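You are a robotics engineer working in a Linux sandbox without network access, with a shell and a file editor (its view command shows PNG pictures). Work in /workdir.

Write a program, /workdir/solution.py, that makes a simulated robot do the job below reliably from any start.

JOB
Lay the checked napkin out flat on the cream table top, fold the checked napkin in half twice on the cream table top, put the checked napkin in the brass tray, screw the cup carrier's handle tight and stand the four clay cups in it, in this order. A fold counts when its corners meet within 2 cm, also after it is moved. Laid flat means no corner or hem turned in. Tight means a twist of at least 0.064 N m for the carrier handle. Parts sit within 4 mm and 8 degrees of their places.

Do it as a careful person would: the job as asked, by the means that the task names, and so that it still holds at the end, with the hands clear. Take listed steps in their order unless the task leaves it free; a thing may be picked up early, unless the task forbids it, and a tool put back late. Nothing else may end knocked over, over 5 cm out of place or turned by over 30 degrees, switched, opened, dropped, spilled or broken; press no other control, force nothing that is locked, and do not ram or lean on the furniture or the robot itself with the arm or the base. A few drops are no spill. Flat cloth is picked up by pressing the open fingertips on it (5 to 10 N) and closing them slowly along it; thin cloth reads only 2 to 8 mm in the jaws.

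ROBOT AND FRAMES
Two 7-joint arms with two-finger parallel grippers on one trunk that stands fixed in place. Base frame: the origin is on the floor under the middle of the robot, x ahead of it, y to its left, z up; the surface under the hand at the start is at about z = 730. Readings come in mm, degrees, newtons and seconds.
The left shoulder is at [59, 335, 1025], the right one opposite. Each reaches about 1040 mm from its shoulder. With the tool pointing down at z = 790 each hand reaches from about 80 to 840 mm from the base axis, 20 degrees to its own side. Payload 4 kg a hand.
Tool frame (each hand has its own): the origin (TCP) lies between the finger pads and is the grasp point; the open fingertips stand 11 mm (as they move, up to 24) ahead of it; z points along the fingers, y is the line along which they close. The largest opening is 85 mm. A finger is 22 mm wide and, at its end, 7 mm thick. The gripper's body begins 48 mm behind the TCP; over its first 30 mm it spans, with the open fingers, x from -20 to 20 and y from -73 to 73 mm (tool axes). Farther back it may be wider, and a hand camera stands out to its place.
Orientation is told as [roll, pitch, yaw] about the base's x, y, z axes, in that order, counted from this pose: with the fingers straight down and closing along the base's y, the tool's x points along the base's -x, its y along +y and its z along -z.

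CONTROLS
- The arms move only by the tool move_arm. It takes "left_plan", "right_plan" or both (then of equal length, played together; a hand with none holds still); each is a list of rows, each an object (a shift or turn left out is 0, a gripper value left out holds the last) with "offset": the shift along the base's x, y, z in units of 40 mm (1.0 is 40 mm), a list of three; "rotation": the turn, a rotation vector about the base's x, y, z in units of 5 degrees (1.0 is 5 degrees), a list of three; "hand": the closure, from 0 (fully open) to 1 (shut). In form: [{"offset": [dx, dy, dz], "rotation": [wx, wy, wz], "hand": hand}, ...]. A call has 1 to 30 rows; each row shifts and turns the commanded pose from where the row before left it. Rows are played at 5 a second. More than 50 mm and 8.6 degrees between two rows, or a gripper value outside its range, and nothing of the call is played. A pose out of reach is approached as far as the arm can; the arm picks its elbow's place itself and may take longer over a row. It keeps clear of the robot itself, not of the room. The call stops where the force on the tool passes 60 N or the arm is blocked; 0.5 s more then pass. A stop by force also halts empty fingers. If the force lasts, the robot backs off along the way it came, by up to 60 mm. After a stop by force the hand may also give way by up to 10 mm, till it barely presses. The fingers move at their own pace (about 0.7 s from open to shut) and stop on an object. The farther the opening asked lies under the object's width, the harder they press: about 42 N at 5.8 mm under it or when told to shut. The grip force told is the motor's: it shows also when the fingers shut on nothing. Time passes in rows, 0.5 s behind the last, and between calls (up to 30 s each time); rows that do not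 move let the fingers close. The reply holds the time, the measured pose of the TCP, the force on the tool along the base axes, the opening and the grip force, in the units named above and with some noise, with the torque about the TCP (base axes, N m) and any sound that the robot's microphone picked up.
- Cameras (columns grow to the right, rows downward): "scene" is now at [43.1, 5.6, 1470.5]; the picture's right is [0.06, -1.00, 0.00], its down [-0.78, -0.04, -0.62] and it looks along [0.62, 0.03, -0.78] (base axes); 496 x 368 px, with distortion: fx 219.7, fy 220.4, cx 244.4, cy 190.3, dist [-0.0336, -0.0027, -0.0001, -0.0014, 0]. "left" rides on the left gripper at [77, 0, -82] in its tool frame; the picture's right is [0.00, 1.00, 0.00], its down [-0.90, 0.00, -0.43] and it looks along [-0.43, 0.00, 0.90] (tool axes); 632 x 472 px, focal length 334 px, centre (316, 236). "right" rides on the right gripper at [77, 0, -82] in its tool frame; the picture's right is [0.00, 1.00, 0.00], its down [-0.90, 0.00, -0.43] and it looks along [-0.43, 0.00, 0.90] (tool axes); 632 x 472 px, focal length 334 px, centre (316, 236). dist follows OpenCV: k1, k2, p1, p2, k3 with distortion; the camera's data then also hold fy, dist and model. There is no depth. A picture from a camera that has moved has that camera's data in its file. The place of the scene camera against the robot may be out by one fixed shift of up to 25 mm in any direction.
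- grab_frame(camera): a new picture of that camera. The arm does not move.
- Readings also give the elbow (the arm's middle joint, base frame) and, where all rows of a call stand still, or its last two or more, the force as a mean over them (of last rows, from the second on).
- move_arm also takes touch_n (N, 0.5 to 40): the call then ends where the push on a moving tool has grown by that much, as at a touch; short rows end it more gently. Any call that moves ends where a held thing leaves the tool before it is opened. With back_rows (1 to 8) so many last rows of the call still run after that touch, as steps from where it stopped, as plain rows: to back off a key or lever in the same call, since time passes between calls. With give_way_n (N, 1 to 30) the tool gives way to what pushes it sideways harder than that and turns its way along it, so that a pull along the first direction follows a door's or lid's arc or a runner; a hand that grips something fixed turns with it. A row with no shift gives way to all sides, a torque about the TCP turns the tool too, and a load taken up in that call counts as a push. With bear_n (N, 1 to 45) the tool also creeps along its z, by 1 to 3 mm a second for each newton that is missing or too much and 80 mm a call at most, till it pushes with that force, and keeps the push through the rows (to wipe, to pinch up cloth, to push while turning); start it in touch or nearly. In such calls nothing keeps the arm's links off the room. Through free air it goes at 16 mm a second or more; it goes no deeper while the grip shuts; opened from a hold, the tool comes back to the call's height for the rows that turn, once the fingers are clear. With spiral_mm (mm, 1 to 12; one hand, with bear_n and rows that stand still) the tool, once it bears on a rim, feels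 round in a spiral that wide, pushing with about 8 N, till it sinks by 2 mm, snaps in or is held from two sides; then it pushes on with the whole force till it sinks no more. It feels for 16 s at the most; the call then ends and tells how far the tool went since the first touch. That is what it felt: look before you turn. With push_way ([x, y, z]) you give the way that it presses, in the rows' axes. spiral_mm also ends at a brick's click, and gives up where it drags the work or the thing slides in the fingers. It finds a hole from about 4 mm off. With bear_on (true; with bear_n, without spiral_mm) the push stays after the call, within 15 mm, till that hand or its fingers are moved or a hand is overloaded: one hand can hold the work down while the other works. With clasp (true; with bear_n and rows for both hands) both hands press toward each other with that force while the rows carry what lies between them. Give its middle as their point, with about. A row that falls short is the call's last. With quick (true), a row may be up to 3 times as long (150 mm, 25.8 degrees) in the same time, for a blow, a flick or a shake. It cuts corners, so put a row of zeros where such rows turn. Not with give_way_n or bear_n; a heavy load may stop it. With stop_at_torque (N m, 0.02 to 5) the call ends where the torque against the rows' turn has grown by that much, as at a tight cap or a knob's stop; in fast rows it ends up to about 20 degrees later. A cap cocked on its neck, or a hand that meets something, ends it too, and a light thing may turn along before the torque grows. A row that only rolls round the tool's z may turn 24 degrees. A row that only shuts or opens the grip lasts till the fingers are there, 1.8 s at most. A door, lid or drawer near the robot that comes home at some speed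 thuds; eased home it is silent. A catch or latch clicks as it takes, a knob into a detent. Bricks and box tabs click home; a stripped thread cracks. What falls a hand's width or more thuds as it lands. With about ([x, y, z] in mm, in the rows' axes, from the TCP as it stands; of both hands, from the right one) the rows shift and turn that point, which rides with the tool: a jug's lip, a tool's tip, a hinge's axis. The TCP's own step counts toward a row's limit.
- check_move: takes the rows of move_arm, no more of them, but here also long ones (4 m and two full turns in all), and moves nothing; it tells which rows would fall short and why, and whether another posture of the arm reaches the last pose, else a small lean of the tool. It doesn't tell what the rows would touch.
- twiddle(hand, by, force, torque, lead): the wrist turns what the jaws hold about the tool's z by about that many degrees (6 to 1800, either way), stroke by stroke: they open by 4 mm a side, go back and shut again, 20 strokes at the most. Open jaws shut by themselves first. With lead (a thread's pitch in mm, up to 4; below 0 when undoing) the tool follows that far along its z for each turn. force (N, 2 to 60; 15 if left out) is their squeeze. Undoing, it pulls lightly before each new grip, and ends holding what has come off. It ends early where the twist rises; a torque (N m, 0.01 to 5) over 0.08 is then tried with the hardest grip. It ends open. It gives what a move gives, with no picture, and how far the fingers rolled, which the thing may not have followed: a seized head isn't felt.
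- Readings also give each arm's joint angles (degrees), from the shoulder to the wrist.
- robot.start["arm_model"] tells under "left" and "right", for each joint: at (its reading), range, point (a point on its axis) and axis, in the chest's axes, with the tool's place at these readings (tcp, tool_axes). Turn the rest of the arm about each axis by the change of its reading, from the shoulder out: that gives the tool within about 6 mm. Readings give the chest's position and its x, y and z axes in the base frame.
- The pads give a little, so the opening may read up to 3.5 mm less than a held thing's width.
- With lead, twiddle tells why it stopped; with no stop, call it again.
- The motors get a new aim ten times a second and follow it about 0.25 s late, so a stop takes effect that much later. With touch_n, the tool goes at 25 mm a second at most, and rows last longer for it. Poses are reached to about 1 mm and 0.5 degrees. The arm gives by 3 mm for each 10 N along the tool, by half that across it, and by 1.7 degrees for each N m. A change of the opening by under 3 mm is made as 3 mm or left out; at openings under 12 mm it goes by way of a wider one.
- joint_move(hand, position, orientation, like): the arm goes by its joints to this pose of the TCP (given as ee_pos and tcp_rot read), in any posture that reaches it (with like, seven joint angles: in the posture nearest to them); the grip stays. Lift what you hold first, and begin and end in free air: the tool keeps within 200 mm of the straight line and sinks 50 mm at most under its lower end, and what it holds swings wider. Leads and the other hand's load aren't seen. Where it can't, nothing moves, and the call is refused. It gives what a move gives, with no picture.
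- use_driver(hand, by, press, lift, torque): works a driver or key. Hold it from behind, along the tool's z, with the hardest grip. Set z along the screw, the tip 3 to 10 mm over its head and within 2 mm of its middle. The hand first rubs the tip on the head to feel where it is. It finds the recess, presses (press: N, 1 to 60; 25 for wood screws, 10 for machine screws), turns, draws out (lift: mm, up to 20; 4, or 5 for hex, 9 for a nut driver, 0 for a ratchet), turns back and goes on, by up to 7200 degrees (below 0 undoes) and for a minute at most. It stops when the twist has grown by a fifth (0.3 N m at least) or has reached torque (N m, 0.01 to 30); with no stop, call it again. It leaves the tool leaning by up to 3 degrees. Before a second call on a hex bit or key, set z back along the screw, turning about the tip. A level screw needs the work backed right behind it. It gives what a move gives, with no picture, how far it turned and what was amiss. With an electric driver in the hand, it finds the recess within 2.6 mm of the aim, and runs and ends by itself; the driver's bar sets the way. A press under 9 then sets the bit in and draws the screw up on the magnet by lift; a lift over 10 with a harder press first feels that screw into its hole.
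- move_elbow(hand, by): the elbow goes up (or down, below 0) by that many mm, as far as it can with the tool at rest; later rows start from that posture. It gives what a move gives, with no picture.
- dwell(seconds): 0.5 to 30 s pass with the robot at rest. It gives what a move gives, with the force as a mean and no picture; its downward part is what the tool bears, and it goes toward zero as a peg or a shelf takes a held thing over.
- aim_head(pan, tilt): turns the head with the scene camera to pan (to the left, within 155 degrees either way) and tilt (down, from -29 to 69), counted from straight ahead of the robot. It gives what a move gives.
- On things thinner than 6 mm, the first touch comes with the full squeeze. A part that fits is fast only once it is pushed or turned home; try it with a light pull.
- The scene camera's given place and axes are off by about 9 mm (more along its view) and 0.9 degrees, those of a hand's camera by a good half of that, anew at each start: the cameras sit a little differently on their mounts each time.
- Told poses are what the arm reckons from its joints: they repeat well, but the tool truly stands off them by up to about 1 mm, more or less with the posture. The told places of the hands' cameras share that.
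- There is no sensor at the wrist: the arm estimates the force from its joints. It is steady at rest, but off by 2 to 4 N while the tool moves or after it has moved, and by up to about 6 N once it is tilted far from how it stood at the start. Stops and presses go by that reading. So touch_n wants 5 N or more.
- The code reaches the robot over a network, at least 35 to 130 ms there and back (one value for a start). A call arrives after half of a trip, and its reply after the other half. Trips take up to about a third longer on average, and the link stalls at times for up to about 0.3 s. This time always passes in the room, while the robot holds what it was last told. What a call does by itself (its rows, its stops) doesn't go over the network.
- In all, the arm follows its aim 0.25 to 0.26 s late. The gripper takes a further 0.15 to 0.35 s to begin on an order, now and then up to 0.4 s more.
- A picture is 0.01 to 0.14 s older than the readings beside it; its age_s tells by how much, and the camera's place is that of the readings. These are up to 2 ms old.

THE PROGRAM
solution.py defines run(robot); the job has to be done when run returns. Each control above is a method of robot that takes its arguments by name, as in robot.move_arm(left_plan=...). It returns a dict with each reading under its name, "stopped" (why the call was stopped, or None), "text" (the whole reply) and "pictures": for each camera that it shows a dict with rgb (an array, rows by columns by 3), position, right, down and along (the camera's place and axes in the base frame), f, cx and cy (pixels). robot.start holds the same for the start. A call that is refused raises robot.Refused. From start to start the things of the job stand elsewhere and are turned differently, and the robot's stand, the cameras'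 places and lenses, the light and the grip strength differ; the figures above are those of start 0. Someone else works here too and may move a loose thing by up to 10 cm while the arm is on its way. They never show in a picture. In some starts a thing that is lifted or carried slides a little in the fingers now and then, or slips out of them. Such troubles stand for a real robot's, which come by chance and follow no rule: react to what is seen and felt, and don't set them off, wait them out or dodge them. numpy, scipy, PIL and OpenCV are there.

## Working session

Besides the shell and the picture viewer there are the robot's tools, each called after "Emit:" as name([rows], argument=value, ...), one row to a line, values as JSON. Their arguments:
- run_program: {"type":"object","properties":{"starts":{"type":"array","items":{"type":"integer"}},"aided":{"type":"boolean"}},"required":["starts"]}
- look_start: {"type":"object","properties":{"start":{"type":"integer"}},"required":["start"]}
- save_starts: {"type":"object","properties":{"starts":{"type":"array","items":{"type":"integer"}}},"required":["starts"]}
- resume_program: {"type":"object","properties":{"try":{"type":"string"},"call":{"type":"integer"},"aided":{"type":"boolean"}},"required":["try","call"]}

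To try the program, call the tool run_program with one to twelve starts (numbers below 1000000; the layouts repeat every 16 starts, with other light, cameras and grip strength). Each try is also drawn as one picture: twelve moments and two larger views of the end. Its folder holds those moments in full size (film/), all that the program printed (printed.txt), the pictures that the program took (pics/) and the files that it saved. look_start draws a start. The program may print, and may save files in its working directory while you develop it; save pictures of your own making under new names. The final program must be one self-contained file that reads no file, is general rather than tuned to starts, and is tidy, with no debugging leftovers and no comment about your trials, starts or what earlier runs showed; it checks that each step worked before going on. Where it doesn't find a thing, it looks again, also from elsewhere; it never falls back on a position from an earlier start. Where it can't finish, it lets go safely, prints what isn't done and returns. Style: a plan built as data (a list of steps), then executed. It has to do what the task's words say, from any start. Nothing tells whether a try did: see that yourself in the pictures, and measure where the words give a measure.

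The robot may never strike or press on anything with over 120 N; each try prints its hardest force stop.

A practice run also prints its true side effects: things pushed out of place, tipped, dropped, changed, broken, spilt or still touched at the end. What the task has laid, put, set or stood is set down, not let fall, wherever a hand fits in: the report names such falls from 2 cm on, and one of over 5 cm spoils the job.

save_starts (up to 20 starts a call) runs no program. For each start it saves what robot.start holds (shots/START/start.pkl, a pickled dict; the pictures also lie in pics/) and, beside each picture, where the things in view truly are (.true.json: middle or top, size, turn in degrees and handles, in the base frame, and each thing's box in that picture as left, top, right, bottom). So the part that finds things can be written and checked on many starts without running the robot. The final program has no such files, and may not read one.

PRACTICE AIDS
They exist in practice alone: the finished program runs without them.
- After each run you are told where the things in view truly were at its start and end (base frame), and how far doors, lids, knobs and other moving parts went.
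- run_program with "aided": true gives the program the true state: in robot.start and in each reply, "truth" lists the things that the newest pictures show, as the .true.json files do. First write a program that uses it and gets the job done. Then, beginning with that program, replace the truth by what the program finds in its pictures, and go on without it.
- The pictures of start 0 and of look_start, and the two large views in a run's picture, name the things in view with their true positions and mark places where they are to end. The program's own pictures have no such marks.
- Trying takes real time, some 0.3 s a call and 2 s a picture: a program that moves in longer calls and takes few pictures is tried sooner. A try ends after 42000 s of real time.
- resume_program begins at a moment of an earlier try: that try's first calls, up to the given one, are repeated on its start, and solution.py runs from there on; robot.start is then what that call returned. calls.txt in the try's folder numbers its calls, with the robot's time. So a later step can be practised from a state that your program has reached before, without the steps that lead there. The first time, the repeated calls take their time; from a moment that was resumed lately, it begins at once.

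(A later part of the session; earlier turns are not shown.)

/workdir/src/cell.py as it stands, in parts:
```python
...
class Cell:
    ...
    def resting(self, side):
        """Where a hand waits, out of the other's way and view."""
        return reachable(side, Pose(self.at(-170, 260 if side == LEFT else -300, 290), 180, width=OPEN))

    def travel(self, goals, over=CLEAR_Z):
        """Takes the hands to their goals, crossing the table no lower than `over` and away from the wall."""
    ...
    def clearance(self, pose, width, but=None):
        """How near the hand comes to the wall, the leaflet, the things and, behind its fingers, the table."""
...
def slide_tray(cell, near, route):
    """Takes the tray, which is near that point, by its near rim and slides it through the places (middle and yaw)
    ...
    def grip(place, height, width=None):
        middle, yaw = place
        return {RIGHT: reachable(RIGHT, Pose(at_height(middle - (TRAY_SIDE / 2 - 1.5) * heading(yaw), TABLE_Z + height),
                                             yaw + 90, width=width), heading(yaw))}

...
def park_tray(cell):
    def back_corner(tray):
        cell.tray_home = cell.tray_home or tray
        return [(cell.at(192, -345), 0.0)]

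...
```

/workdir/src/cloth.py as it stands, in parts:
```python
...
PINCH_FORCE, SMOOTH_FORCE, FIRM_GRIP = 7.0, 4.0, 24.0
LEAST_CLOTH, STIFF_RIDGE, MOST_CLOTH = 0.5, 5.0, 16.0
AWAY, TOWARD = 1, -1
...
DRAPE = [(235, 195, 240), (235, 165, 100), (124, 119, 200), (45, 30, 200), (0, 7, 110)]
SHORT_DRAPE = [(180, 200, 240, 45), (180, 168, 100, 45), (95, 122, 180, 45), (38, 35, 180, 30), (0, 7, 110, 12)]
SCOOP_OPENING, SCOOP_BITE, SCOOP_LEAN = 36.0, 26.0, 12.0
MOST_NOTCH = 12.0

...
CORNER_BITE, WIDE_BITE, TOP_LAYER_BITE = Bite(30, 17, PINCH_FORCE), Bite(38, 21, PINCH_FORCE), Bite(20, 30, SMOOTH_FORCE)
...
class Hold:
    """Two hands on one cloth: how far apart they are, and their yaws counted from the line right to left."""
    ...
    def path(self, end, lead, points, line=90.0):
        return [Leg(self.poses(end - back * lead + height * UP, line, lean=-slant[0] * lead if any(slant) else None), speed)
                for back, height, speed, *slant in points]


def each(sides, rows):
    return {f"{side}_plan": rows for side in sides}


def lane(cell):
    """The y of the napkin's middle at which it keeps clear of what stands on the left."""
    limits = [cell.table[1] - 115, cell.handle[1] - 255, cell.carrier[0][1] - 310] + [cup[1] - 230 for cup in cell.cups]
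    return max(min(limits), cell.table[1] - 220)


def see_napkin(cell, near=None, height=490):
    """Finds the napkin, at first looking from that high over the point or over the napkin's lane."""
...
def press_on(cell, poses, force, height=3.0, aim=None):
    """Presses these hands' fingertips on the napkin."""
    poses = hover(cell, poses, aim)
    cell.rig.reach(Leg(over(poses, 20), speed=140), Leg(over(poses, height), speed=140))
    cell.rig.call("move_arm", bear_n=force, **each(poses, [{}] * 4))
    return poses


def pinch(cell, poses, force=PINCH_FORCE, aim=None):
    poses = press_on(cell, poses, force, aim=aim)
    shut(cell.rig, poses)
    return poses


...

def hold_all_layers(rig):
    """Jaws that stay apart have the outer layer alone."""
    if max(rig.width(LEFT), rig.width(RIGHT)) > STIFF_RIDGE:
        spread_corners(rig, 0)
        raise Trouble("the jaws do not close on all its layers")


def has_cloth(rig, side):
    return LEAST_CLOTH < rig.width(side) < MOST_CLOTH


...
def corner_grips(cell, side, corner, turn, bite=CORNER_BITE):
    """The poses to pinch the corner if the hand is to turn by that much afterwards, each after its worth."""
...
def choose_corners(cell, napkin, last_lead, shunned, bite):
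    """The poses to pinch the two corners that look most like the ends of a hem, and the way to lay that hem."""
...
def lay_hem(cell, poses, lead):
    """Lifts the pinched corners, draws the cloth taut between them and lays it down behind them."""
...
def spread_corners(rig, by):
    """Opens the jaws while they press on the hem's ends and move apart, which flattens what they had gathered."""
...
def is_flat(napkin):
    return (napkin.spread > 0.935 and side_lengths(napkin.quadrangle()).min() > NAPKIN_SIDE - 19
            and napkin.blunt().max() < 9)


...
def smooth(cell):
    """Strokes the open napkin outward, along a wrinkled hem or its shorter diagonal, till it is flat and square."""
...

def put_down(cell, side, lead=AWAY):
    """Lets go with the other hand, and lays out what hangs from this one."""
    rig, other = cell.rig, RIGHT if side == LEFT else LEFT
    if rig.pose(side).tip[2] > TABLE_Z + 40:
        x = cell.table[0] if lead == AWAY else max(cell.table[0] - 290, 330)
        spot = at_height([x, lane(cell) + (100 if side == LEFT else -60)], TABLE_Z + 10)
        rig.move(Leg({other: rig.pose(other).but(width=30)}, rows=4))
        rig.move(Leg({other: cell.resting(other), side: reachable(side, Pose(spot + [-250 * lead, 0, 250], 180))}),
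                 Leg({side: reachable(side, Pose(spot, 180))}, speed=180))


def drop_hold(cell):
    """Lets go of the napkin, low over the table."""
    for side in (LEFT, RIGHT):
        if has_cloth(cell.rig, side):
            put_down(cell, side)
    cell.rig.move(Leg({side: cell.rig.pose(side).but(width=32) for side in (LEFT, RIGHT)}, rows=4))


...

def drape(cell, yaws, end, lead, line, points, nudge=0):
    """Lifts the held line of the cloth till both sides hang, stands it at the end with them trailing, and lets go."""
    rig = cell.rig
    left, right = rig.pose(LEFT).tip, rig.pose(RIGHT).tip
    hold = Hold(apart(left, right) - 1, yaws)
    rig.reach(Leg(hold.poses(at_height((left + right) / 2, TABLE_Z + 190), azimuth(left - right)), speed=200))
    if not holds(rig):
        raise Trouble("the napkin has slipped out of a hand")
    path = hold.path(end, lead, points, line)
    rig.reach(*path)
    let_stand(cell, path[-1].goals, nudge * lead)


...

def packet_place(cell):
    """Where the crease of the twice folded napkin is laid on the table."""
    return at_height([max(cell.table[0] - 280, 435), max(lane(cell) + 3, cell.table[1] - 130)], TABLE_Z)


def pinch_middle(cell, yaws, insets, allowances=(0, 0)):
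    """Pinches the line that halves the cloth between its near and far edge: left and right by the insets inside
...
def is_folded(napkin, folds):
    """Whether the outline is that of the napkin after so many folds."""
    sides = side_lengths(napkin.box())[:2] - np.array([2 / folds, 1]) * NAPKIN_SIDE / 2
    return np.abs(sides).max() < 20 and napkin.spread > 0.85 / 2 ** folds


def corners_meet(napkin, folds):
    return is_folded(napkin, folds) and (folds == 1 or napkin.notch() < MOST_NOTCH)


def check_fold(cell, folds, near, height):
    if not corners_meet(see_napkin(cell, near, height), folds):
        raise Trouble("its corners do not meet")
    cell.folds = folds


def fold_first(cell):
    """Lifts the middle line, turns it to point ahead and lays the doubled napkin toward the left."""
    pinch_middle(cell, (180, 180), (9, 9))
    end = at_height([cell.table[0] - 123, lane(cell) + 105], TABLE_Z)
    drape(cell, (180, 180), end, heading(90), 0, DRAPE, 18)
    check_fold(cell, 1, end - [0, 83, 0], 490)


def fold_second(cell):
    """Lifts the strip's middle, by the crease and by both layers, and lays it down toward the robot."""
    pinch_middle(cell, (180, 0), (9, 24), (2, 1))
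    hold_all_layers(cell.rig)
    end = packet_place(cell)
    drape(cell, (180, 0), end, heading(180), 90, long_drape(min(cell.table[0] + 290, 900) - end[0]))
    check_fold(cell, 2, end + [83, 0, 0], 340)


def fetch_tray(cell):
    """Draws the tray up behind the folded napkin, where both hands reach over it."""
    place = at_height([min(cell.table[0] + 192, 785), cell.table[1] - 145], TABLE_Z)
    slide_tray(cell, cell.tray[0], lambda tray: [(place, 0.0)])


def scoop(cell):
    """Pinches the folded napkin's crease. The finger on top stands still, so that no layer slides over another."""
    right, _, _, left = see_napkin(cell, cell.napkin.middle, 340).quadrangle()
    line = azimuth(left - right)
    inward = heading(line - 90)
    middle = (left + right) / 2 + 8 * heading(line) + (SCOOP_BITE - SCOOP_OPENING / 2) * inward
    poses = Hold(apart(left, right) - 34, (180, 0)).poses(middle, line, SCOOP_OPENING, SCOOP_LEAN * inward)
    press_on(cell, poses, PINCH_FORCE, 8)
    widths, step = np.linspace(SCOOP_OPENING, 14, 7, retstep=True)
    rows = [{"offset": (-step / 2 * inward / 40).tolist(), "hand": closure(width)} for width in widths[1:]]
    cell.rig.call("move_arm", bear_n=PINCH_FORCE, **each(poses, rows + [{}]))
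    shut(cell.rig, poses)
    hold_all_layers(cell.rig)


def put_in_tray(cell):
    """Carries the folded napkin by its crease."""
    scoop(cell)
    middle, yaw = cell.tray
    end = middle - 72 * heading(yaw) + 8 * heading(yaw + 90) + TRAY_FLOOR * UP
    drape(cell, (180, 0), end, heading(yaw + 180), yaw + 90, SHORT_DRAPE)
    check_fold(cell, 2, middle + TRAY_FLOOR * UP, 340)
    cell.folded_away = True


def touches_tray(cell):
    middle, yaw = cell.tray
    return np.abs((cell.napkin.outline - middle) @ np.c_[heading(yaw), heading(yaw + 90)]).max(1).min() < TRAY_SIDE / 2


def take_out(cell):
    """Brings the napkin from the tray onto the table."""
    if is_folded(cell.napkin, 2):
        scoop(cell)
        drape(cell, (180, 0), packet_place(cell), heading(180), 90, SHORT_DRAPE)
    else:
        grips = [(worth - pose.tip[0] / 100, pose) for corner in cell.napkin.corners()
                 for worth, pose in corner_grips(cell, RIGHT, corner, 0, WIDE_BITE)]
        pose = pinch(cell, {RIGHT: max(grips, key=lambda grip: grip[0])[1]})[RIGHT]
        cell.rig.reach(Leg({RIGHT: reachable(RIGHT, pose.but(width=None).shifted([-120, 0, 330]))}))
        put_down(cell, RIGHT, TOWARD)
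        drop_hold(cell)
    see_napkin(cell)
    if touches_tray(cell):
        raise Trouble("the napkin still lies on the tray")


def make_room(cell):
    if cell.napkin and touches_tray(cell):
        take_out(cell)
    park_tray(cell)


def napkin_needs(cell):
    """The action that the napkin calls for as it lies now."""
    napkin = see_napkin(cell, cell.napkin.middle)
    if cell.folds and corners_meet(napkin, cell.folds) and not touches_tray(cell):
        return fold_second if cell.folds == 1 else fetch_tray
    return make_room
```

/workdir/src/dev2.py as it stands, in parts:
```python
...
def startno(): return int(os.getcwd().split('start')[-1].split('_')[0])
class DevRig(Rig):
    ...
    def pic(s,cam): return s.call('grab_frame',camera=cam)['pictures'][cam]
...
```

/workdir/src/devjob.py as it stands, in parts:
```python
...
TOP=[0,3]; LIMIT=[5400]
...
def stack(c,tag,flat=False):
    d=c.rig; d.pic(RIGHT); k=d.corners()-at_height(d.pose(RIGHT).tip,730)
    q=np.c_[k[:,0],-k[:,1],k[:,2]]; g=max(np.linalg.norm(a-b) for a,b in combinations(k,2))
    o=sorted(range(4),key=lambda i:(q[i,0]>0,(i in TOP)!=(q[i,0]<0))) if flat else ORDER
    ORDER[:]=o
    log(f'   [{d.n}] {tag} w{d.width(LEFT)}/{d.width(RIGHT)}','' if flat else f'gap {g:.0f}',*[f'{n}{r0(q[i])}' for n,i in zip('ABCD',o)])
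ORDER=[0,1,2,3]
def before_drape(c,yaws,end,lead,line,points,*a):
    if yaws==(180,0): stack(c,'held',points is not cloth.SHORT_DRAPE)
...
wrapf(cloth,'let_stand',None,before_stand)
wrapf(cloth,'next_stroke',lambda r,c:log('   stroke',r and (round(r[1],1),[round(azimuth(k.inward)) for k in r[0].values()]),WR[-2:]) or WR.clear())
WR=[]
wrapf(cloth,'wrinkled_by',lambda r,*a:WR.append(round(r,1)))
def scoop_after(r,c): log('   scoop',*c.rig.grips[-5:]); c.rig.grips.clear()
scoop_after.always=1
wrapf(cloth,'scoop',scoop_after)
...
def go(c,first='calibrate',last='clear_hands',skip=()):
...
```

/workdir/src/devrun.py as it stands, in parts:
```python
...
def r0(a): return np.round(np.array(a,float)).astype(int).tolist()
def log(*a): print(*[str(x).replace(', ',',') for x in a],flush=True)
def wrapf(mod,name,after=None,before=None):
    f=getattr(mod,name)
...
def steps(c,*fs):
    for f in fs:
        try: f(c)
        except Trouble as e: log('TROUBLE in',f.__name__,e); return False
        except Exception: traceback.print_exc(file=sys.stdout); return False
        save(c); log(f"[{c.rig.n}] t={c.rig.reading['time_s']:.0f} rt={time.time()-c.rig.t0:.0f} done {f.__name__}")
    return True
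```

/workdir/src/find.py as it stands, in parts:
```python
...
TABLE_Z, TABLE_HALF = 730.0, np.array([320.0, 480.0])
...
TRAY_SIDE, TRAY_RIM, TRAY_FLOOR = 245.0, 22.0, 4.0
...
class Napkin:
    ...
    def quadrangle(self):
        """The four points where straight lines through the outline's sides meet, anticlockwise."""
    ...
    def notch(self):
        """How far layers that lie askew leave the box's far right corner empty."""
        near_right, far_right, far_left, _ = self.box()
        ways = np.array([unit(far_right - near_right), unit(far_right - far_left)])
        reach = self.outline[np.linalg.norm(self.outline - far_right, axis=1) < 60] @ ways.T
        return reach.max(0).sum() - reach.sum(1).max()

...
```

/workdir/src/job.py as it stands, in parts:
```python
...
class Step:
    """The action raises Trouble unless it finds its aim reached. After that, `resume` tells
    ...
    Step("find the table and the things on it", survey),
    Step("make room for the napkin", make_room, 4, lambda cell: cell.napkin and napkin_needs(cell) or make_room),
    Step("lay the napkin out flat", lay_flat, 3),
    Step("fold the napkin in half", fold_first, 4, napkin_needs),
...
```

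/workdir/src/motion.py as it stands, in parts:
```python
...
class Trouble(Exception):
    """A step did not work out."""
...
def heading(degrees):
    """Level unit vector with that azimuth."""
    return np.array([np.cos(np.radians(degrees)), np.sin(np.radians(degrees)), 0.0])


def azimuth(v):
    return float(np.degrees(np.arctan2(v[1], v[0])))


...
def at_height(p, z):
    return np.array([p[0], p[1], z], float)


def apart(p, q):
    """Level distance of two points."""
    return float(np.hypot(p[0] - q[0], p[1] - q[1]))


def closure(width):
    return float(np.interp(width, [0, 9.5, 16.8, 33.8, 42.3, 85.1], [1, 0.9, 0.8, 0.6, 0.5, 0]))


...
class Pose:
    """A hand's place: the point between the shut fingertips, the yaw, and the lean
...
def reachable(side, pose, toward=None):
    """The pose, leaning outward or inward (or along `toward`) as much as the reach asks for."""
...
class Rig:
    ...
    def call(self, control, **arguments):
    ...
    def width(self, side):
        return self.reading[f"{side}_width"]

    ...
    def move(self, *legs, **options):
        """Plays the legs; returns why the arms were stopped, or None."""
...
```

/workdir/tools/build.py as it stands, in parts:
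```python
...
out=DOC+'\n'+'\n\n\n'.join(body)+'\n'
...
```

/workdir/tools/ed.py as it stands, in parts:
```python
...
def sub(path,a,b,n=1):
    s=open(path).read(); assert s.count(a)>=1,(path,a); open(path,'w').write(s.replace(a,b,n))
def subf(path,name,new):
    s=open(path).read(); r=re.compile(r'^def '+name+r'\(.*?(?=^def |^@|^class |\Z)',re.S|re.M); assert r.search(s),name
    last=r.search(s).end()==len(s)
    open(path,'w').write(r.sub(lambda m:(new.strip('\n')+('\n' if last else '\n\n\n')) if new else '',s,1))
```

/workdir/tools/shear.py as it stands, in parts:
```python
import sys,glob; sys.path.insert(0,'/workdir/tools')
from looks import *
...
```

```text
truly, at the start (base frame, mm): checked napkin middle [635.0, -46.0, 745.0], its own corners [[686.0, 45.0, 739.0], [601.0, -22.0, 730.0], [592.0, -165.0, 731.0], [683.0, -87.0, 731.0]], 18% lying open; cream table top top [670.0, 10.0, 730.0], turned -90.0 degrees; tea tray top [530.0, -292.0, 734.0], turned -93.0 degrees; cup carrier middle [454.0, 344.0, 753.0], turned -88.0 degrees; clay tea cup middle [598.0, 387.0, 762.0], turned -34.0 degrees; clay tea cup middle [491.0, 127.0, 762.0], turned 82.0 degrees; clay tea cup middle [702.0, 420.0, 762.0], turned -94.0 degrees; clay tea cup middle [696.0, 313.0, 762.0], turned -77.0 degrees; carrier handle middle [625.0, 265.0, 793.0], turned -101.0 degrees; brass tray middle [530.0, -292.0, 741.0], turned -93.0 degrees; carrier leaflet middle [855.0, 209.0, 863.0], turned -87.0 degrees
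truly, at the end (base frame, mm): checked napkin middle [509.0, -110.0, 734.0], its own corners [[595.0, -186.0, 735.0], [594.0, -190.0, 735.0], [590.0, -195.0, 731.0], [585.0, -190.0, 741.0]], 25% lying open; cream table top top [670.0, 10.0, 730.0], turned -90.0 degrees; tea tray top [860.0, -334.0, 734.0], turned -90.0 degrees; cup carrier middle [454.0, 344.0, 753.0], turned -88.0 degrees; clay tea cup middle [598.0, 387.0, 762.0], turned -34.0 degrees; clay tea cup middle [491.0, 127.0, 762.0], turned 82.0 degrees; clay tea cup middle [702.0, 420.0, 762.0], turned -94.0 degrees; clay tea cup middle [696.0, 313.0, 762.0], turned -77.0 degrees; carrier handle middle [625.0, 265.0, 793.0], turned -101.0 degrees; carrier leaflet middle [855.0, 209.0, 863.0], turned -87.0 degrees
truly, parts that move: microwave turntable turns from 0 (shut) to 90 (open) degrees: 0 at the start, 0 to 0 on the way, 0 at the end; microwave door turns from 0 (shut) to 100 (open) degrees: 0 at the start, 0 to 0 on the way, 0 at the end
notch 15.3 box[172,177] | GAP 22 [[-7,8,5],[-1,2,9],[9,-6,8],[-1,-4,16]]
Could not put the napkin in the tray: its corners do not meet.
[129] nap 0.25 s[168,176,164,166] b[3,10,2,4] notch 15.6 box[170,177] | GAP 22 [[-7,8,5],[-1,2,9],[9,-6,8],[-1,-4,16]]
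[131] nap 0.26 s[174,179,165,168] b[1,11,1,5] notch 15.3 box[173,179] | GAP 22 [[-7,8,5],[-1,2,9],[9,-6,8],[-1,-4,16]]
   scoop 5.3:2.0,33,5/2.5,12,4 6.7:2.0,32,5/2.0,33,4
   [139] held w2.0/2.0 gap 16 A[148,40,5] B[152,35,10] C[158,28,9] D[145,32,15]
   [142] laid w2.0/2.0 gap 13 A[155,28,1] B[159,23,5] C[160,19,5] D[149,23,11]
[145] nap 0.24 s[165,169,166,163] b[4,4,5,5] notch 9.2 box[170,171] | GAP 12 [[-1,5,1],[3,0,5],[4,-4,5],[-6,0,11]]
[153] nap 0.24 s[165,169,166,163] b[3,4,4,5] notch 9.0 box[171,170] | GAP 12 [[-1,5,1],[3,0,5],[4,-4,5],[-6,0,11]]
  SHORT by 230 ['left hand out of reach, approached as far as the arm can: row 8 (row 8: the arm would meet the other arm; short by 41.0 mm and 8.0 degrees)', "left joints allow a turn about the tool's z of: [300.0, -100.0]"] [[545.0, -9.0, 953.0], [516.0, -105.0, 1100.0]] [32.3, 38.0, -4.5, 65.4, 2.6, 71.8, -93.6]
   pinch l[-96,-179] y270 l2 
Could not lay the napkin out flat: the left hand fell short of [572.0, -169.0, 790.0].
[157] nap 0.24 s[164,169,166,164] b[4,4,5,5] notch 9.0 box[170,170] | GAP 12 [[-1,5,1],[3,0,5],[4,-4,5],[-6,0,11]]
  SHORT by 229 ['left hand out of reach, approached as far as the arm can: row 8 (row 8: the arm would meet the other arm; short by 41.0 mm and 8.0 degrees)', "left joints allow a turn about the tool's z of: [20.0, -100.0]"] [[545.0, -11.0, 954.0], [517.0, -106.0, 1100.0]] [35.9, 37.9, 2.5, 65.2, -2.3, 72.2, -90.7]
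   pinch l[-97,-179] y270 l1 
Could not lay the napkin out flat: the left hand fell short of [571.0, -169.0, 790.0].
[161] nap 0.24 s[165,168,166,163] b[4,4,4,5] notch 9.0 box[170,170] | GAP 12 [[-1,5,1],[3,0,5],[4,-4,5],[-6,0,11]]
  SHORT by 229 ['left hand out of reach, approached as far as the arm can: row 8 (row 8: the arm would meet the other arm; short by 40.0 mm and 8.0 degrees)', "left joints allow a turn about the tool's z of: [300.0, -100.0]"] [[545.0, -11.0, 953.0], [516.0, -105.0, 1099.0]] [35.7, 38.3, 2.4, 64.7, -2.3, 72.6, -91.0]
   pinch l[-96,-179] y270 l2 
Could not lay the napkin out flat: the left hand fell short of [572.0, -169.0, 790.0].
Not done: lay the napkin out flat; fold the napkin in half; fold the napkin in half again; draw the tray up; put the napkin in the tray.
elbow room 83

start 509: the program ran to its end; ended at 290 s after 135 calls; force stops 0; side effects: none; picture: runs/087_start509/film.png
truly, at the start (base frame, mm): checked napkin middle [630.0, -26.0, 745.0], its own corners [[655.0, 87.0, 731.0], [609.0, -13.0, 731.0], [612.0, -164.0, 731.0], [681.0, -33.0, 733.0]], 17% lying open; cream table top top [670.0, 10.0, 730.0], turned -90.0 degrees; tea tray top [526.0, -305.0, 734.0], turned -96.0 degrees; cup carrier middle [438.0, 324.0, 753.0], turned 120.0 degrees; clay tea cup middle [603.0, 351.0, 762.0], turned -76.0 degrees; clay tea cup middle [633.0, 266.0, 762.0], turned -173.0 degrees; clay tea cup middle [690.0, 412.0, 762.0], turned 100.0 degrees; clay tea cup middle [633.0, 162.0, 762.0], turned -141.0 degrees; carrier handle middle [712.0, 255.0, 793.0], turned -69.0 degrees; brass tray middle [526.0, -305.0, 741.0], turned -96.0 degrees; carrier leaflet middle [869.0, 240.0, 863.0], turned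 -89.0 degrees
truly, at the end (base frame, mm): checked napkin middle [522.0, -298.0, 737.0], its own corners [[589.0, -400.0, 740.0], [601.0, -379.0, 739.0], [599.0, -380.0, 739.0], [596.0, -382.0, 735.0]], 26% lying open; cream table top top [670.0, 10.0, 730.0], turned -90.0 degrees; tea tray top [526.0, -302.0, 734.0], turned -95.0 degrees; cup carrier middle [438.0, 324.0, 753.0], turned 120.0 degrees; clay tea cup middle [603.0, 351.0, 762.0], turned -76.0 degrees; clay tea cup middle [633.0, 266.0, 762.0], turned -173.0 degrees; clay tea cup middle [690.0, 412.0, 762.0], turned 100.0 degrees; clay tea cup middle [633.0, 162.0, 762.0], turned -141.0 degrees; carrier handle middle [712.0, 255.0, 793.0], turned -69.0 degrees; brass tray middle [526.0, -302.0, 741.0], turned -95.0 degrees; carrier leaflet middle [869.0, 240.0, 863.0], turned -89.0 degrees
truly, parts that move: microwave turntable turns from 0 (shut) to 90 (open) degrees: 0 at the start, 0 to 0 on the way, 0 at the end; microwave door turns from 0 (shut) to 100 (open) degrees: 0 at the start, 0 to 0 on the way, 0 at the end
378,209,260] b[64,12,5,6] | 0.45
   pinch l[-117,-43] y159 l0  r[-5,-315] y254 l0  81.2:1.7,4,9/2.0,14,7 83.4:0.0,28,0/1.7,43,4
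Taking the napkin again: the jaws have not caught the napkin.
[36] nap 0.43 s[156,375,214,262] b[62,14,4,1] | 0.44
   pinch l[-113,-38] y157 l0  r[-6,-310] y250 l0  6.3:2.8,7,7/2.0,16,10 8.6:1.7,43,-1/2.0,43,0
   laid -1 299 rt2099
[49] nap 0.91 s[312,330,318,314] b[1,6,6,7] tips 456/434 | 0.92 diag 473/444 [[28,59,5],[-302,28,2],[-294,-287,14],[27,-270,2]]
   stroke (14.6,[136,-42]) [4.0,8.8]
[57] nap 0.96 s[325,333,323,328] b[1,4,4,2] tips 464/456 | 0.97 diag 476/466 [[23,59,4],[-311,38,3],[-296,-294,9],[34,-275,2]]
   stroke (6.2,[137,-43]) [0.8,-0.0]
[65] nap 0.97 s[326,334,325,328] b[3,5,3,2] tips 470/457 | 0.98 diag 476/466 [[23,60,3],[-312,40,3],[-298,-292,8],[33,-274,2]]
   stroke (8.4,[137,-43]) [0.2,0.2]
[73] nap 0.96 s[329,330,324,325] b[0,4,1,0] tips 458/463 | 0.97 diag 470/474 [[22,55,3],[-311,41,3],[-294,-293,6],[39,-278,2]]
   stroke (5.1,[47,-132]) [1.4,0.6]
[81] nap 0.97 s[328,332,327,327] b[1,4,2,1] tips 463/462 | 0.98 diag 475/471 [[24,57,2],[-312,39,3],[-296,-294,6],[37,-278,2]]
   stroke None [0.3,0.8]
[81] t=171 rt=2333 done lay_flat
   aim l[-1.8,1.9] at[0.4,-1.5,1.0] r[-1.6,-3.0] at[1.3,0.1,1.7] [-0.0,-0.3]
   pinch l[-144,39] y273 l0  r[-130,-273] y273 l0  84.2:2.0,15,9/2.0,37,9 85.9:1.7,43,-0/2.0,37,10
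[93] nap 0.48 s[334,159,332,164] b[4,1,1,1] | top-bot far[1,0][0,-3,1] near[2,3][2,-3,5] len 337/335
[93] t=200 rt=2776 done fold_first
   aim l[-0.3,-6.9] at[1.3,-1.4,1.0] r[0.1,-3.7] at[1.7,1.5,2.8] [0.5,-0.7]
   pinch l[-124,-5] y270 l0  r[-125,-134] y90 l0  12.8:2.5,10,9/2.8,13,7 14.5:2.0,42,2/2.5,42,2
   [101] held w2.0/2.5  A[-150,20,6] B[-152,17,1] C[151,20,3] D[149,27,5]
   [104] laid w2.0/2.5 gap 14 A[143,23,1] B[148,18,5] C[153,14,3] D[150,26,6]
[107] nap 0.24 s[168,162,168,160] b[1,2,0,3] notch 4.6 box[171,167] | GAP 14 [[-6,3,1],[-1,-2,5],[4,-6,3],[2,6,7]]
[107] t=228 rt=3394 done fold_second
[115] nap 0.24 s[168,162,167,161] b[0,3,0,3] notch 4.6 box[171,168] | GAP 14 [[-6,3,1],[-1,-2,5],[4,-6,3],[2,6,7]]
   scoop 60.6:2.5,42,5/6.7,9,3 63.0:2.5,43,5/2.5,43,2
   [123] held w2.5/2.5 gap 21 A[141,27,1] B[146,22,4] C[151,18,3] D[141,36,5]
   [126] laid w2.5/2.5 gap 24 A[146,23,5] B[149,21,9] C[151,20,9] D[140,41,9]
[129] nap 0.25 s[168,172,166,168] b[4,8,3,2] notch 11.2 box[170,181] | GAP 25 [[0,-3,5],[2,-5,9],[4,-7,9],[-6,15,10]]
[129] t=277 rt=4096 done put_in_tray
The job is done.
elbow room 101
```

```bash
cd /workdir
for s in 500 501 502 503 504 505 506 507 508 509; do echo == $s; awk '/done fold_first/{f=1} f' runs/087_start$s/printed.txt | grep -E "held|laid w|scoop|GAP" | sed -E 's/nap .*notch/notch/' | awk '!(/GAP/ && prev~/GAP/){print} {prev=$0}' | head -7 | cut -c1-150; done
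```

```text
== 500
   [75] held w2.2/2.2  A[-149,20,5] B[-153,18,3] C[149,22,3] D[150,26,12]
   [78] laid w2.2/2.2 gap 16 A[143,22,0] B[153,18,2] C[151,22,5] D[152,27,12]
[81] notch 2.6 box[171,169] | GAP 16 [[-7,0,1],[3,-4,2],[1,0,4],[2,4,13]]
   scoop 8.8:2.2,40,4/7.0,12,5 10.8:2.2,40,4/5.9,24,2 12.1:2.2,40,4/2.2,40,7
   [98] held w2.2/2.2 gap 15 A[141,23,1] B[151,20,3] C[146,25,4] D[144,30,11]
   [101] laid w2.2/2.2 gap 28 A[147,18,5] B[160,16,9] C[144,29,6] D[142,37,12]
[104] notch 19.0 box[175,182] | GAP 28 [[-2,-7,5],[12,-9,9],[-4,4,6],[-6,12,13]]
== 501
   [64] held w2.1/2.3  A[-146,21,5] B[-152,18,1] C[151,21,4] D[150,25,5]
   [67] laid w2.1/2.3 gap 12 A[143,20,1] B[153,18,3] C[153,18,7] D[151,25,8]
[70] notch 3.9 box[170,171] | GAP 12 [[-7,0,1],[3,-2,3],[3,-2,7],[1,5,8]]
   scoop 80.0:4.4,5,4/4.8,12,5 82.2:2.3,40,1/2.7,40,2
   [86] held w2.3/2.7 gap 13 A[138,17,1] B[148,15,3] C[145,16,7] D[142,25,8]
   [89] laid w2.3/2.3 gap 20 A[130,14,4] B[138,16,6] C[142,18,9] D[142,29,9]
[92] notch 4.4 box[165,176] | GAP 19 [[-7,-5,4],[0,-3,6],[4,-1,9],[3,10,10]]
== 502
   [92] held w2.4/2.4  A[-151,20,8] B[-151,20,1] C[151,21,1] D[150,24,7]
   [95] laid w2.4/2.4 gap 12 A[143,25,1] B[148,22,4] C[150,25,5] D[149,27,11]
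[98] notch 3.9 box[171,169] | GAP 13 [[-4,0,1],[0,-3,4],[2,0,5],[2,2,12]]
   scoop 57.4:5.5,6,5/7.7,18,4 59.2:2.4,29,8/7.3,20,2 61.1:2.4,29,8/7.3,21,3 63.1:2.4,28,8/7.7,19,4 65.4:2.4,29,8/7.3,23,3
[121] notch 6.0 box[170,167] | GAP 13 [[-2,0,1],[2,-2,4],[2,0,5],[0,3,13]]
   scoop 94.0:4.0,8,4/7.9,12,5 96.3:2.4,29,6/7.7,17,1 97.9:2.4,29,6/7.3,19,0 99.5:2.4,29,6/6.8,29,0 1.4:2.4,29,6/6.8,28,1
[140] notch 5.4 box[167,168] | GAP 13 [[-1,0,1],[1,-2,4],[1,0,5],[-2,2,14]]
== 503
   [100] held w2.0/2.4  A[-150,19,4] B[-151,16,1] C[156,17,1] D[153,22,7]
   [103] laid w2.0/2.4 gap 17 A[145,23,1] B[147,23,3] C[160,14,1] D[152,27,9]
[106] notch 8.6 box[175,170] | GAP 17 [[-6,2,1],[-3,2,3],[9,-8,1],[1,4,10]]
   scoop 49.0:4.3,8,4/6.4,16,3 52.2:2.4,36,6/2.4,36,6
   [122] held w2.4/2.4 gap 21 A[147,26,1] B[150,25,3] C[160,16,1] D[148,30,10]
   [125] laid w2.0/2.4 gap 22 A[140,30,5] B[151,30,5] C[158,18,5] D[150,30,13]
[128] notch 7.7 box[171,169] | GAP 22 [[-10,2,5],[1,4,5],[8,-10,5],[0,4,13]]
== 504
   [81] held w2.3/2.3  A[-149,24,12] B[-148,19,4] C[152,22,1] D[149,23,3]
   [84] laid w2.3/2.1 gap 19 A[143,30,1] B[150,17,5] C[154,17,9] D[148,26,8]
[87] notch 9.6 box[172,170] | GAP 20 [[-6,8,1],[1,-5,4],[6,-6,9],[0,3,8]]
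   scoop 16.7:3.9,10,5/2.3,40,3 18.9:2.1,40,1/2.3,40,3
   [103] held w2.1/2.3 gap 19 A[140,33,1] B[148,20,5] C[152,20,9] D[140,34,6]
   [106] laid w2.1/2.3 gap 26 A[136,37,5] B[149,20,8] C[151,17,11] D[141,30,7]
[109] notch 17.3 box[174,173] | GAP 27 [[-9,11,5],[5,-6,8],[7,-10,11],[-4,4,7]]
== 505
   [86] held w2.4/2.4  A[-148,19,3] B[-152,15,1] C[151,18,6] D[151,23,12]
   [89] laid w2.4/2.4 gap 18 A[145,22,1] B[155,13,1] C[152,18,7] D[151,27,11]
[92] notch 4.3 box[172,169] | GAP 18 [[-6,2,1],[4,-7,1],[1,-2,7],[0,7,12]]
   scoop 28.4:3.1,30,6/6.5,18,6 30.7:3.1,30,6/2.4,30,6
   [108] held w3.1/2.4 gap 21 A[142,23,1] B[152,13,1] C[147,19,8] D[144,29,12]
   [111] laid w2.4/2.4 gap 46 A[114,1,5] B[160,5,5] C[145,13,11] D[138,30,16]
[114] notch 20.5 box[176,178] | GAP 47 [[-26,-12,5],[21,-6,5],[7,0,11],[-1,18,17]]
== 506
   [77] held w2.5/2.0  A[-149,20,4] B[-154,18,2] C[152,19,1] D[149,22,1]
   [80] laid w2.5/2.0 gap 15 A[142,24,1] B[155,17,3] C[152,21,4] D[147,26,3]
[83] notch 10.8 box[172,169] | GAP 15 [[-7,2,1],[6,-5,3],[4,-1,4],[-2,3,3]]
   scoop 14.9:4.5,12,5/6.4,19,4 17.8:2.5,44,-0/2.0,41,8
   [99] held w2.5/2.0 gap 18 A[148,23,1] B[161,16,4] C[159,19,4] D[147,27,2]
   [102] laid w2.0/1.7 gap 102 A[136,16,5] B[151,-65,5] C[145,-78,4] D[148,24,5]
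== 507
   [83] held w2.3/2.3  A[-149,21,4] B[-158,17,1] C[151,23,1] D[150,26,5]
   [86] laid w2.3/2.3 gap 20 A[142,20,1] B[160,11,3] C[152,17,2] D[152,23,7]
[89] notch 8.0 box[173,168] | GAP 20 [[-10,2,1],[8,-6,3],[0,0,2],[0,6,8]]
   scoop 17.6:4.0,7,2/3.1,17,8 20.0:2.3,42,3/2.3,41,4
   [105] held w2.3/2.3 gap 18 A[139,23,1] B[153,16,3] C[145,23,2] D[143,30,7]
   [108] laid w2.3/2.3 gap 19 A[138,26,5] B[153,23,8] C[142,31,6] D[141,37,11]
[111] notch 13.2 box[172,174] | GAP 19 [[-6,-4,5],[10,-7,8],[-2,2,6],[-2,8,11]]
== 508
   [98] held w2.5/2.5  A[-149,28,5] B[-150,21,1] C[157,22,1] D[148,27,6]
   [101] laid w2.5/2.5 gap 17 A[141,31,1] B[148,20,2] C[156,24,2] D[149,25,10]
[104] notch 9.0 box[172,170] | GAP 17 [[-7,6,1],[-1,-5,3],[8,-1,2],[1,0,11]]
   scoop 67.2:5.3,6,4/4.5,8,5 69.6:2.5,33,0/2.8,32,2
   [120] held w2.5/2.8 gap 17 A[138,33,1] B[144,22,4] C[151,22,4] D[141,24,11]
   [123] laid w2.5/2.8 gap 22 A[135,37,5] B[141,31,9] C[151,22,8] D[141,25,16]
[126] notch 15.3 box[172,177] | GAP 22 [[-7,8,5],[-1,2,9],[9,-6,8],[-1,-4,16]]
== 509
   [101] held w2.0/2.5  A[-150,20,6] B[-152,17,1] C[151,20,3] D[149,27,5]
   [104] laid w2.0/2.5 gap 14 A[143,23,1] B[148,18,5] C[153,14,3] D[150,26,6]
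[107] notch 4.6 box[171,167] | GAP 14 [[-6,3,1],[-1,-2,5],[4,-6,3],[2,6,7]]
   scoop 60.6:2.5,42,5/6.7,9,3 63.0:2.5,43,5/2.5,43,2
   [123] held w2.5/2.5 gap 21 A[141,27,1] B[146,22,4] C[151,18,3] D[141,36,5]
   [126] laid w2.5/2.5 gap 24 A[146,23,5] B[149,21,9] C[151,20,9] D[140,41,9]
[129] notch 11.2 box[170,181] | GAP 25 [[0,-3,5],[2,-5,9],[4,-7,9],[-6,15,10]]
```

```bash
cd /workdir && cp src/cloth.py src/cloth_087.txt
cat > /tmp/e.py <<'E'
import sys; sys.path.insert(0,'/workdir/tools')
from ed import *
P='/workdir/src/cloth.py'; F='/workdir/src/find.py'; J='/workdir/src/job.py'; C='/workdir/src/cell.py'
s=open(P).read()
a=s.index('SHORT_DRAPE = '); b=s.index('MOST_NOTCH')
s=s[:a]+'''SCOOP_OPENING, SCOOP_BITE, SCOOP_LEAN, OVER_RIM = 36.0, 26.0, 12.0, 40.0
SECOND_INSETS, NUDGE = (9, 24), (18, 1)
'''+s[b:]
open(P,'w').write(s)
sub(P,'MOST_NOTCH = 12.0','MOST_NOTCH = 14.0')
for f in ('unfold','take_out','make_room','hold_all_layers'): subf(P,f,'')
subf(P,'shut','''
def shut(rig, sides, force=FIRM_GRIP, width=STIFF_RIDGE):
    """Shuts these hands on the cloth. Jaws that stopped before it gave way hold it with less than that force
    or stay wider apart than that, so they ease off and shut again."""
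    rig.call("move_arm", **each(sides, [{"hand": 1.0}]))
    for ease in (3.5, 3.5, 8, 12):
        weak = [side for side in sides if has_cloth(rig, side)
                and (rig.reading[f"{side}_grasp_force"] < force or rig.width(side) > width)]
        if weak:
            rig.call("move_arm", **{f"{side}_plan": [{"hand": closure(rig.width(side) + ease)}, {"hand": 1.0}] for side in weak})
    if not all(has_cloth(rig, side) for side in sides):
        raise Trouble("the jaws have not caught the napkin")
''')
subf(P,'lay_flat','''
def lay_flat(cell):
    """Lays one hem after the other and smooths the napkin till it is flat. Spots where laying did not
    help are shunned, and after a miss the jaws take in more cloth."""
    lead, shunned, bite = TOWARD, [], CORNER_BITE
    see_napkin(cell)
    smooth(cell)
    for _ in range(MOST_LAYS):
        before = cell.napkin
        if is_flat(before):
            return
        poses, way = choose_corners(cell, before, lead, shunned, bite)
        try:
            pinch(cell, poses, bite.force)
            lay_hem(cell, poses, way)
            lead, shunned, bite = way, [cell.rig.pose(side).tip for side in poses], CORNER_BITE
        except Trouble as trouble:
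            print(f"Taking the napkin again: {trouble}.")
            shunned += [pose.tip for side, pose in poses.items() if not has_cloth(cell.rig, side)]
            bite = WIDE_BITE
            drop_hold(cell)
        shunned = shunned if see_napkin(cell).spread < before.spread + 0.1 else []
        smooth(cell)
    if not is_flat(cell.napkin):
        raise Trouble("the napkin does not lie flat")


def shake_out(cell):
    """Lifts the napkin by the top layer's far right corner till it hangs loose, and lays it down behind the tray."""
    rig = cell.rig
    corners = see_napkin(cell, cell.napkin.middle).corners()
    grips = [(worth + corner.tip @ heading(-45) / 50, pose) for corner in corners
             for worth, pose in corner_grips(cell, RIGHT, corner, 0, TOP_LAYER_BITE)]
    if not grips:
        raise Trouble("no corner of the napkin can be taken")
    cell.travel({LEFT: cell.resting(LEFT)})
    pose = pinch(cell, {RIGHT: max(grips, key=lambda grip: grip[0])[1]}, TOP_LAYER_BITE.force)[RIGHT]
    cell.folds, spot = 0, packet_place(cell)
    rig.reach(*(Leg({RIGHT: reachable(RIGHT, Pose(tip, pose.yaw))}, speed=200) for tip in (
        pose.tip + [-60, 40, 250], spot + [0, 0, 470], spot + [0, 0, 440], spot + [190, 0, 8])))
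    drop_hold(cell)
    if touches_tray(cell, see_napkin(cell, spot + [80, 0, 0])) or is_folded(cell.napkin, 2):
        raise Trouble("the napkin has not come along")
''')
sub(P,'MOST_NOTCH = 14.0','MOST_LAYS, MOST_NOTCH = 7, 14.0')
subf(P,'put_down','''
def put_down(cell, side):
    """Lets go with the other hand, and lays out what hangs from this one."""
    rig, other = cell.rig, RIGHT if side == LEFT else LEFT
    if rig.pose(side).tip[2] > TABLE_Z + 80:
        spot = at_height([cell.table[0], lane(cell) + (100 if side == LEFT else -60)], TABLE_Z + 10)
        rig.move(Leg({other: rig.pose(other).but(width=30)}, rows=4))
        rig.move(Leg({other: cell.resting(other), side: reachable(side, Pose(spot + [-250, 0, 250], 180))}),
                 Leg({side: reachable(side, Pose(spot, 180))}, speed=180))
''')
subf(P,'packet_place','''
def packet_place(cell):
    """Where the crease of the twice folded napkin is laid, with room for the tray before it."""
    return at_height([max(cell.table[0] - 85, 565), max(lane(cell) + 3, cell.table[1] - 130)], TABLE_Z)
''')
subf(P,'let_stand','''
def let_stand(cell, poses, nudge=0 * UP):
    def shifted(by):
        return {side: pose.shifted(by).but(width=24) for side, pose in poses.items()}

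    cell.rig.reach(Leg(shifted(0), rows=2), Leg(shifted(nudge * UP), rows=2), Leg(shifted(nudge), speed=50), Leg(shifted(nudge + 48 * UP)))
''')
sub(P,'points, nudge=0):','points, nudge=UP):')
sub(P,'path[-1].goals, nudge * lead)','path[-1].goals, nudge)')
sub(P,'heading(90), 0, DRAPE, 18)','heading(90), 0, DRAPE, np.array([0, *NUDGE]))')
sub(P,'''    pinch_middle(cell, (180, 0), (9, 24), (2, 1))
    hold_all_layers(cell.rig)
''','''    pinch_middle(cell, (180, 0), SECOND_INSETS, (2, 1))
    if cell.rig.width(RIGHT) > STIFF_RIDGE:
        spread_corners(cell.rig, 0)
        raise Trouble("the jaws do not close on both its layers")
''')
subf(P,'fetch_tray','''
def fetch_tray(cell):
    """Draws the tray round to the near side of the folded napkin."""
    right, _, _, left = cell.napkin.quadrangle()
    place = at_height([min(left[0], right[0]) - TRAY_SIDE / 2 - 38, (left[1] + right[1]) / 2], TABLE_Z)
    slide_tray(cell, cell.tray[0], lambda tray: [(at_height([place[0], tray[0][1]], TABLE_Z), 0.0), (place, 0.0)])
''')
subf(P,'scoop','''
def scoop(cell):
    """Pinches the folded napkin's crease. The finger on top stands still, so that no layer slides over another."""
    right, _, _, left = see_napkin(cell, cell.napkin.middle, 340).quadrangle()
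    line = azimuth(left - right)
    inward = heading(line - 90)
    middle = (left + right) / 2 + 8 * heading(line) + (SCOOP_BITE - SCOOP_OPENING / 2) * inward
    poses = Hold(apart(left, right) - 34, (180, 0)).poses(middle, line, SCOOP_OPENING, SCOOP_LEAN * inward)
    if min(cell.clearance(pose, pose.width) for pose in poses.values()) < 3:
        raise Trouble("the tray stands too near it")
    press_on(cell, poses, PINCH_FORCE, 8)
    widths, step = np.linspace(SCOOP_OPENING, 2, int(SCOOP_OPENING / 3.5), retstep=True)
    rows = [{"offset": (-step / 2 * inward / 40).tolist(), "hand": closure(width)} for width in widths[1:]]
    cell.rig.call("move_arm", bear_n=PINCH_FORCE, **each(poses, rows + [{}]))
    shut(cell.rig, poses, 10, MOST_CLOTH)
''')
subf(P,'put_in_tray','''
def put_in_tray(cell):
    """Draws the folded napkin by its crease over the tray's rim, so low that its layers stay on one another."""
    rig, (middle, yaw) = cell.rig, cell.tray
    scoop(cell)
    held = {side: rig.pose(side) for side in (LEFT, RIGHT)}
    start = (held[LEFT].tip + held[RIGHT].tip) / 2

    def at(x, height):
        return {side: reachable(side, pose.shifted(at_height([x, start[1]], TABLE_Z + height) - start), heading(0))
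                for side, pose in held.items()}

    rim, end = middle[0] + TRAY_SIDE / 2, middle[0] - 72
    rig.reach(Leg(at(start[0] - 12, OVER_RIM), speed=100), Leg(at(rim - 45, OVER_RIM), speed=100),
              Leg(at(end + 25, TRAY_FLOOR + 12), speed=100), Leg(at(end, TRAY_FLOOR + 7), speed=70))
    let_stand(cell, at(end, TRAY_FLOOR + 7))
    check_fold(cell, 2, middle + TRAY_FLOOR * UP, 340)
    if np.abs(cell.napkin.outline - middle)[:, :2].max() > TRAY_SIDE / 2 - 4:
        raise Trouble("it lies on the tray's rim")
    cell.folded_away = True
''')
subf(P,'touches_tray','''
def touches_tray(cell, napkin):
    middle, yaw = cell.tray
    return np.abs((napkin.outline - middle) @ np.c_[heading(yaw), heading(yaw + 90)]).max(1).min() < TRAY_SIDE / 2
''')
subf(P,'napkin_needs','''
def napkin_needs(cell):
    """The action that the napkin calls for as it lies now."""
    napkin = see_napkin(cell, cell.napkin.middle)
    if not cell.folds:
        return lay_flat if napkin.spread > 0.6 else loosen
    if corners_meet(napkin, cell.folds) and not touches_tray(cell, napkin):
        return fold_second if cell.folds == 1 else fetch_tray
    return loosen


def loosen(cell):
    """A napkin that has been worked on in vain is shaken out."""
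    if cell.napkin:
        shake_out(cell)
''')
sub(J,'''    Step("make room for the napkin", make_room, 4, lambda cell: cell.napkin and napkin_needs(cell) or make_room),
    Step("lay the napkin out flat", lay_flat, 3),''','''    Step("loosen the napkin", loosen),
    Step("make room for the napkin", park_tray),
    Step("lay the napkin out flat", lay_flat, 3, lambda cell: loosen),''')
sub(C,'''        return [(cell.at(192, -345), 0.0)]''','''        corner = cell.at(192, -345)
        return [(at_height([tray[0][0], corner[1]], TABLE_Z), 0.0)] * bool(tray[0][1] > corner[1] + 100) + [(corner, 0.0)]''')
sub(F,'''        reach = self.outline[np.linalg.norm(self.outline - far_right, axis=1) < 60] @ ways.T
''','''        distances = np.linalg.norm(self.outline - far_right, axis=1)
        reach = self.outline[distances <= max(distances.min(), 60)] @ ways.T
''')
D='/workdir/src/devjob.py'
s=open(D).read()
a=s.index('def before_drape'); b=s.index("wrapf(cloth,'next_stroke'")
s=s[:a]+'''def before_drape(c,yaws,*a):
    if yaws==(180,0): stack(c,'held',True)
def before_stand(c,poses,nudge=None):
    if c.folds: stack(c,'laid')
    else:
        c.rig.pic(RIGHT); k=c.rig.corners(); log('   strip held m',r0([k[i,1]-min((k[j] for j in range(4) if j not in TOP),key=lambda q:abs(q[0]-k[i,0]))[1] for i in sorted(TOP,key=lambda i:-k[i,0])]))
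wrapf(cloth,'drape',None,before_drape)
wrapf(cloth,'let_stand',None,before_stand)
'''+s[b:]
s=s.replace("c.rig.grips.clear()\nscoop_after","c.rig.grips.clear(); stack(c,'scooped')\nscoop_after")
open(D,'w').write(s)
sub('/workdir/src/devrun.py',"def log(*a): print(*[str(x).replace(', ',',') for x in a],flush=True)","def log(*a): print(*[str(x).replace(', ',',') for x in a],flush=True)\nif 'runs/' in os.getcwd(): sys.stdout=open('log.txt','w',buffering=1)")
E
python3 /tmp/e.py
cat > src/var.py <<'E'
from devjob import *
def main(robot):
    i=startno()%12; c=start(robot); LIMIT[0]=5000
    if i%2: cloth.SCOOP_OPENING,cloth.SCOOP_BITE,cloth.SCOOP_LEAN=26.,17.,15.
    if i//2%2: cloth.OVER_RIM=62.
    if (i//4+i)%2: cloth.SECOND_INSETS=(24,24)
    if i%3==0: cloth.NUDGE=(26,-3)
    log('VAR bite',cloth.SCOOP_BITE,'over',cloth.OVER_RIM,'insets',cloth.SECOND_INSETS,'nudge',cloth.NUDGE)
    go(c,last='put_in_tray')
    if i%4==1 and c.folded_away:
        c.folded_away=False
        try: steps(c,cloth.loosen,cellmod.park_tray,cloth.lay_flat)
        except SystemError: pass
E
cat > solution.py <<'E'
import sys; sys.path.insert(0,'/workdir/src')
from var import main as run
E
python3 -c "
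import sys; sys.path.insert(0,'src'); import var
from cloth import *
for Tx,Ty in ((570,10),(570,110),(720,10),(720,110)):
    ex=max(Tx-85,565); y=Ty-112; xt=ex-15-122-38
    print(Tx,Ty,'run',min(Tx+290,900)-ex,'tray',xt,'overhang',(Tx-320)-(xt-122),[[round(p.lean[0]) for p in Hold(135,(180,0)).poses(np.array([x,y,z]),90,36,12*heading(0)).values()] for x,z in ((ex,735),(xt+77,770),(xt-72,741))],
      [np.round(reachable(RIGHT,Pose(np.array([ex+a,y,730+h]),135)).lean).tolist() for a,h in((0,470),(190,8))], reachable(RIGHT,Pose(np.array([xt-121,y,740]),90),heading(0)).lean.round(), reachable(RIGHT,Pose(np.array([xt-121,Ty-345,740]),90),heading(0)).lean.round())
"; python3 tools/build.py /tmp/s.py
```

```text
570 10 run 295 tray 390 overhang -18 [[12, 12], [12, 12], [12, 2]] [[10.0, 4.0, 0.0], [4.0, 1.0, 0.0]] [0. 0. 0.] [-8.  0.  0.]
570 110 run 295 tray 390 overhang -18 [[12, 12], [12, 12], [9, 9]] [[14.0, 9.0, 0.0], [9.0, 5.0, 0.0]] [0. 0. 0.] [-6.  0.  0.]
720 10 run 265 tray 460 overhang 62 [[12, 12], [12, 12], [12, 6]] [[17.0, 7.0, 0.0], [16.0, 5.0, 0.0]] [0. 0. 0.] [-2.  0.  0.]
720 110 run 265 tray 460 overhang 62 [[12, 12], [12, 12], [12, 12]] [[21.0, 12.0, 0.0], [21.0, 9.0, 0.0]] [0. 0. 0.] [0. 0. 0.]
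/tmp/s.py 1800 lines
```

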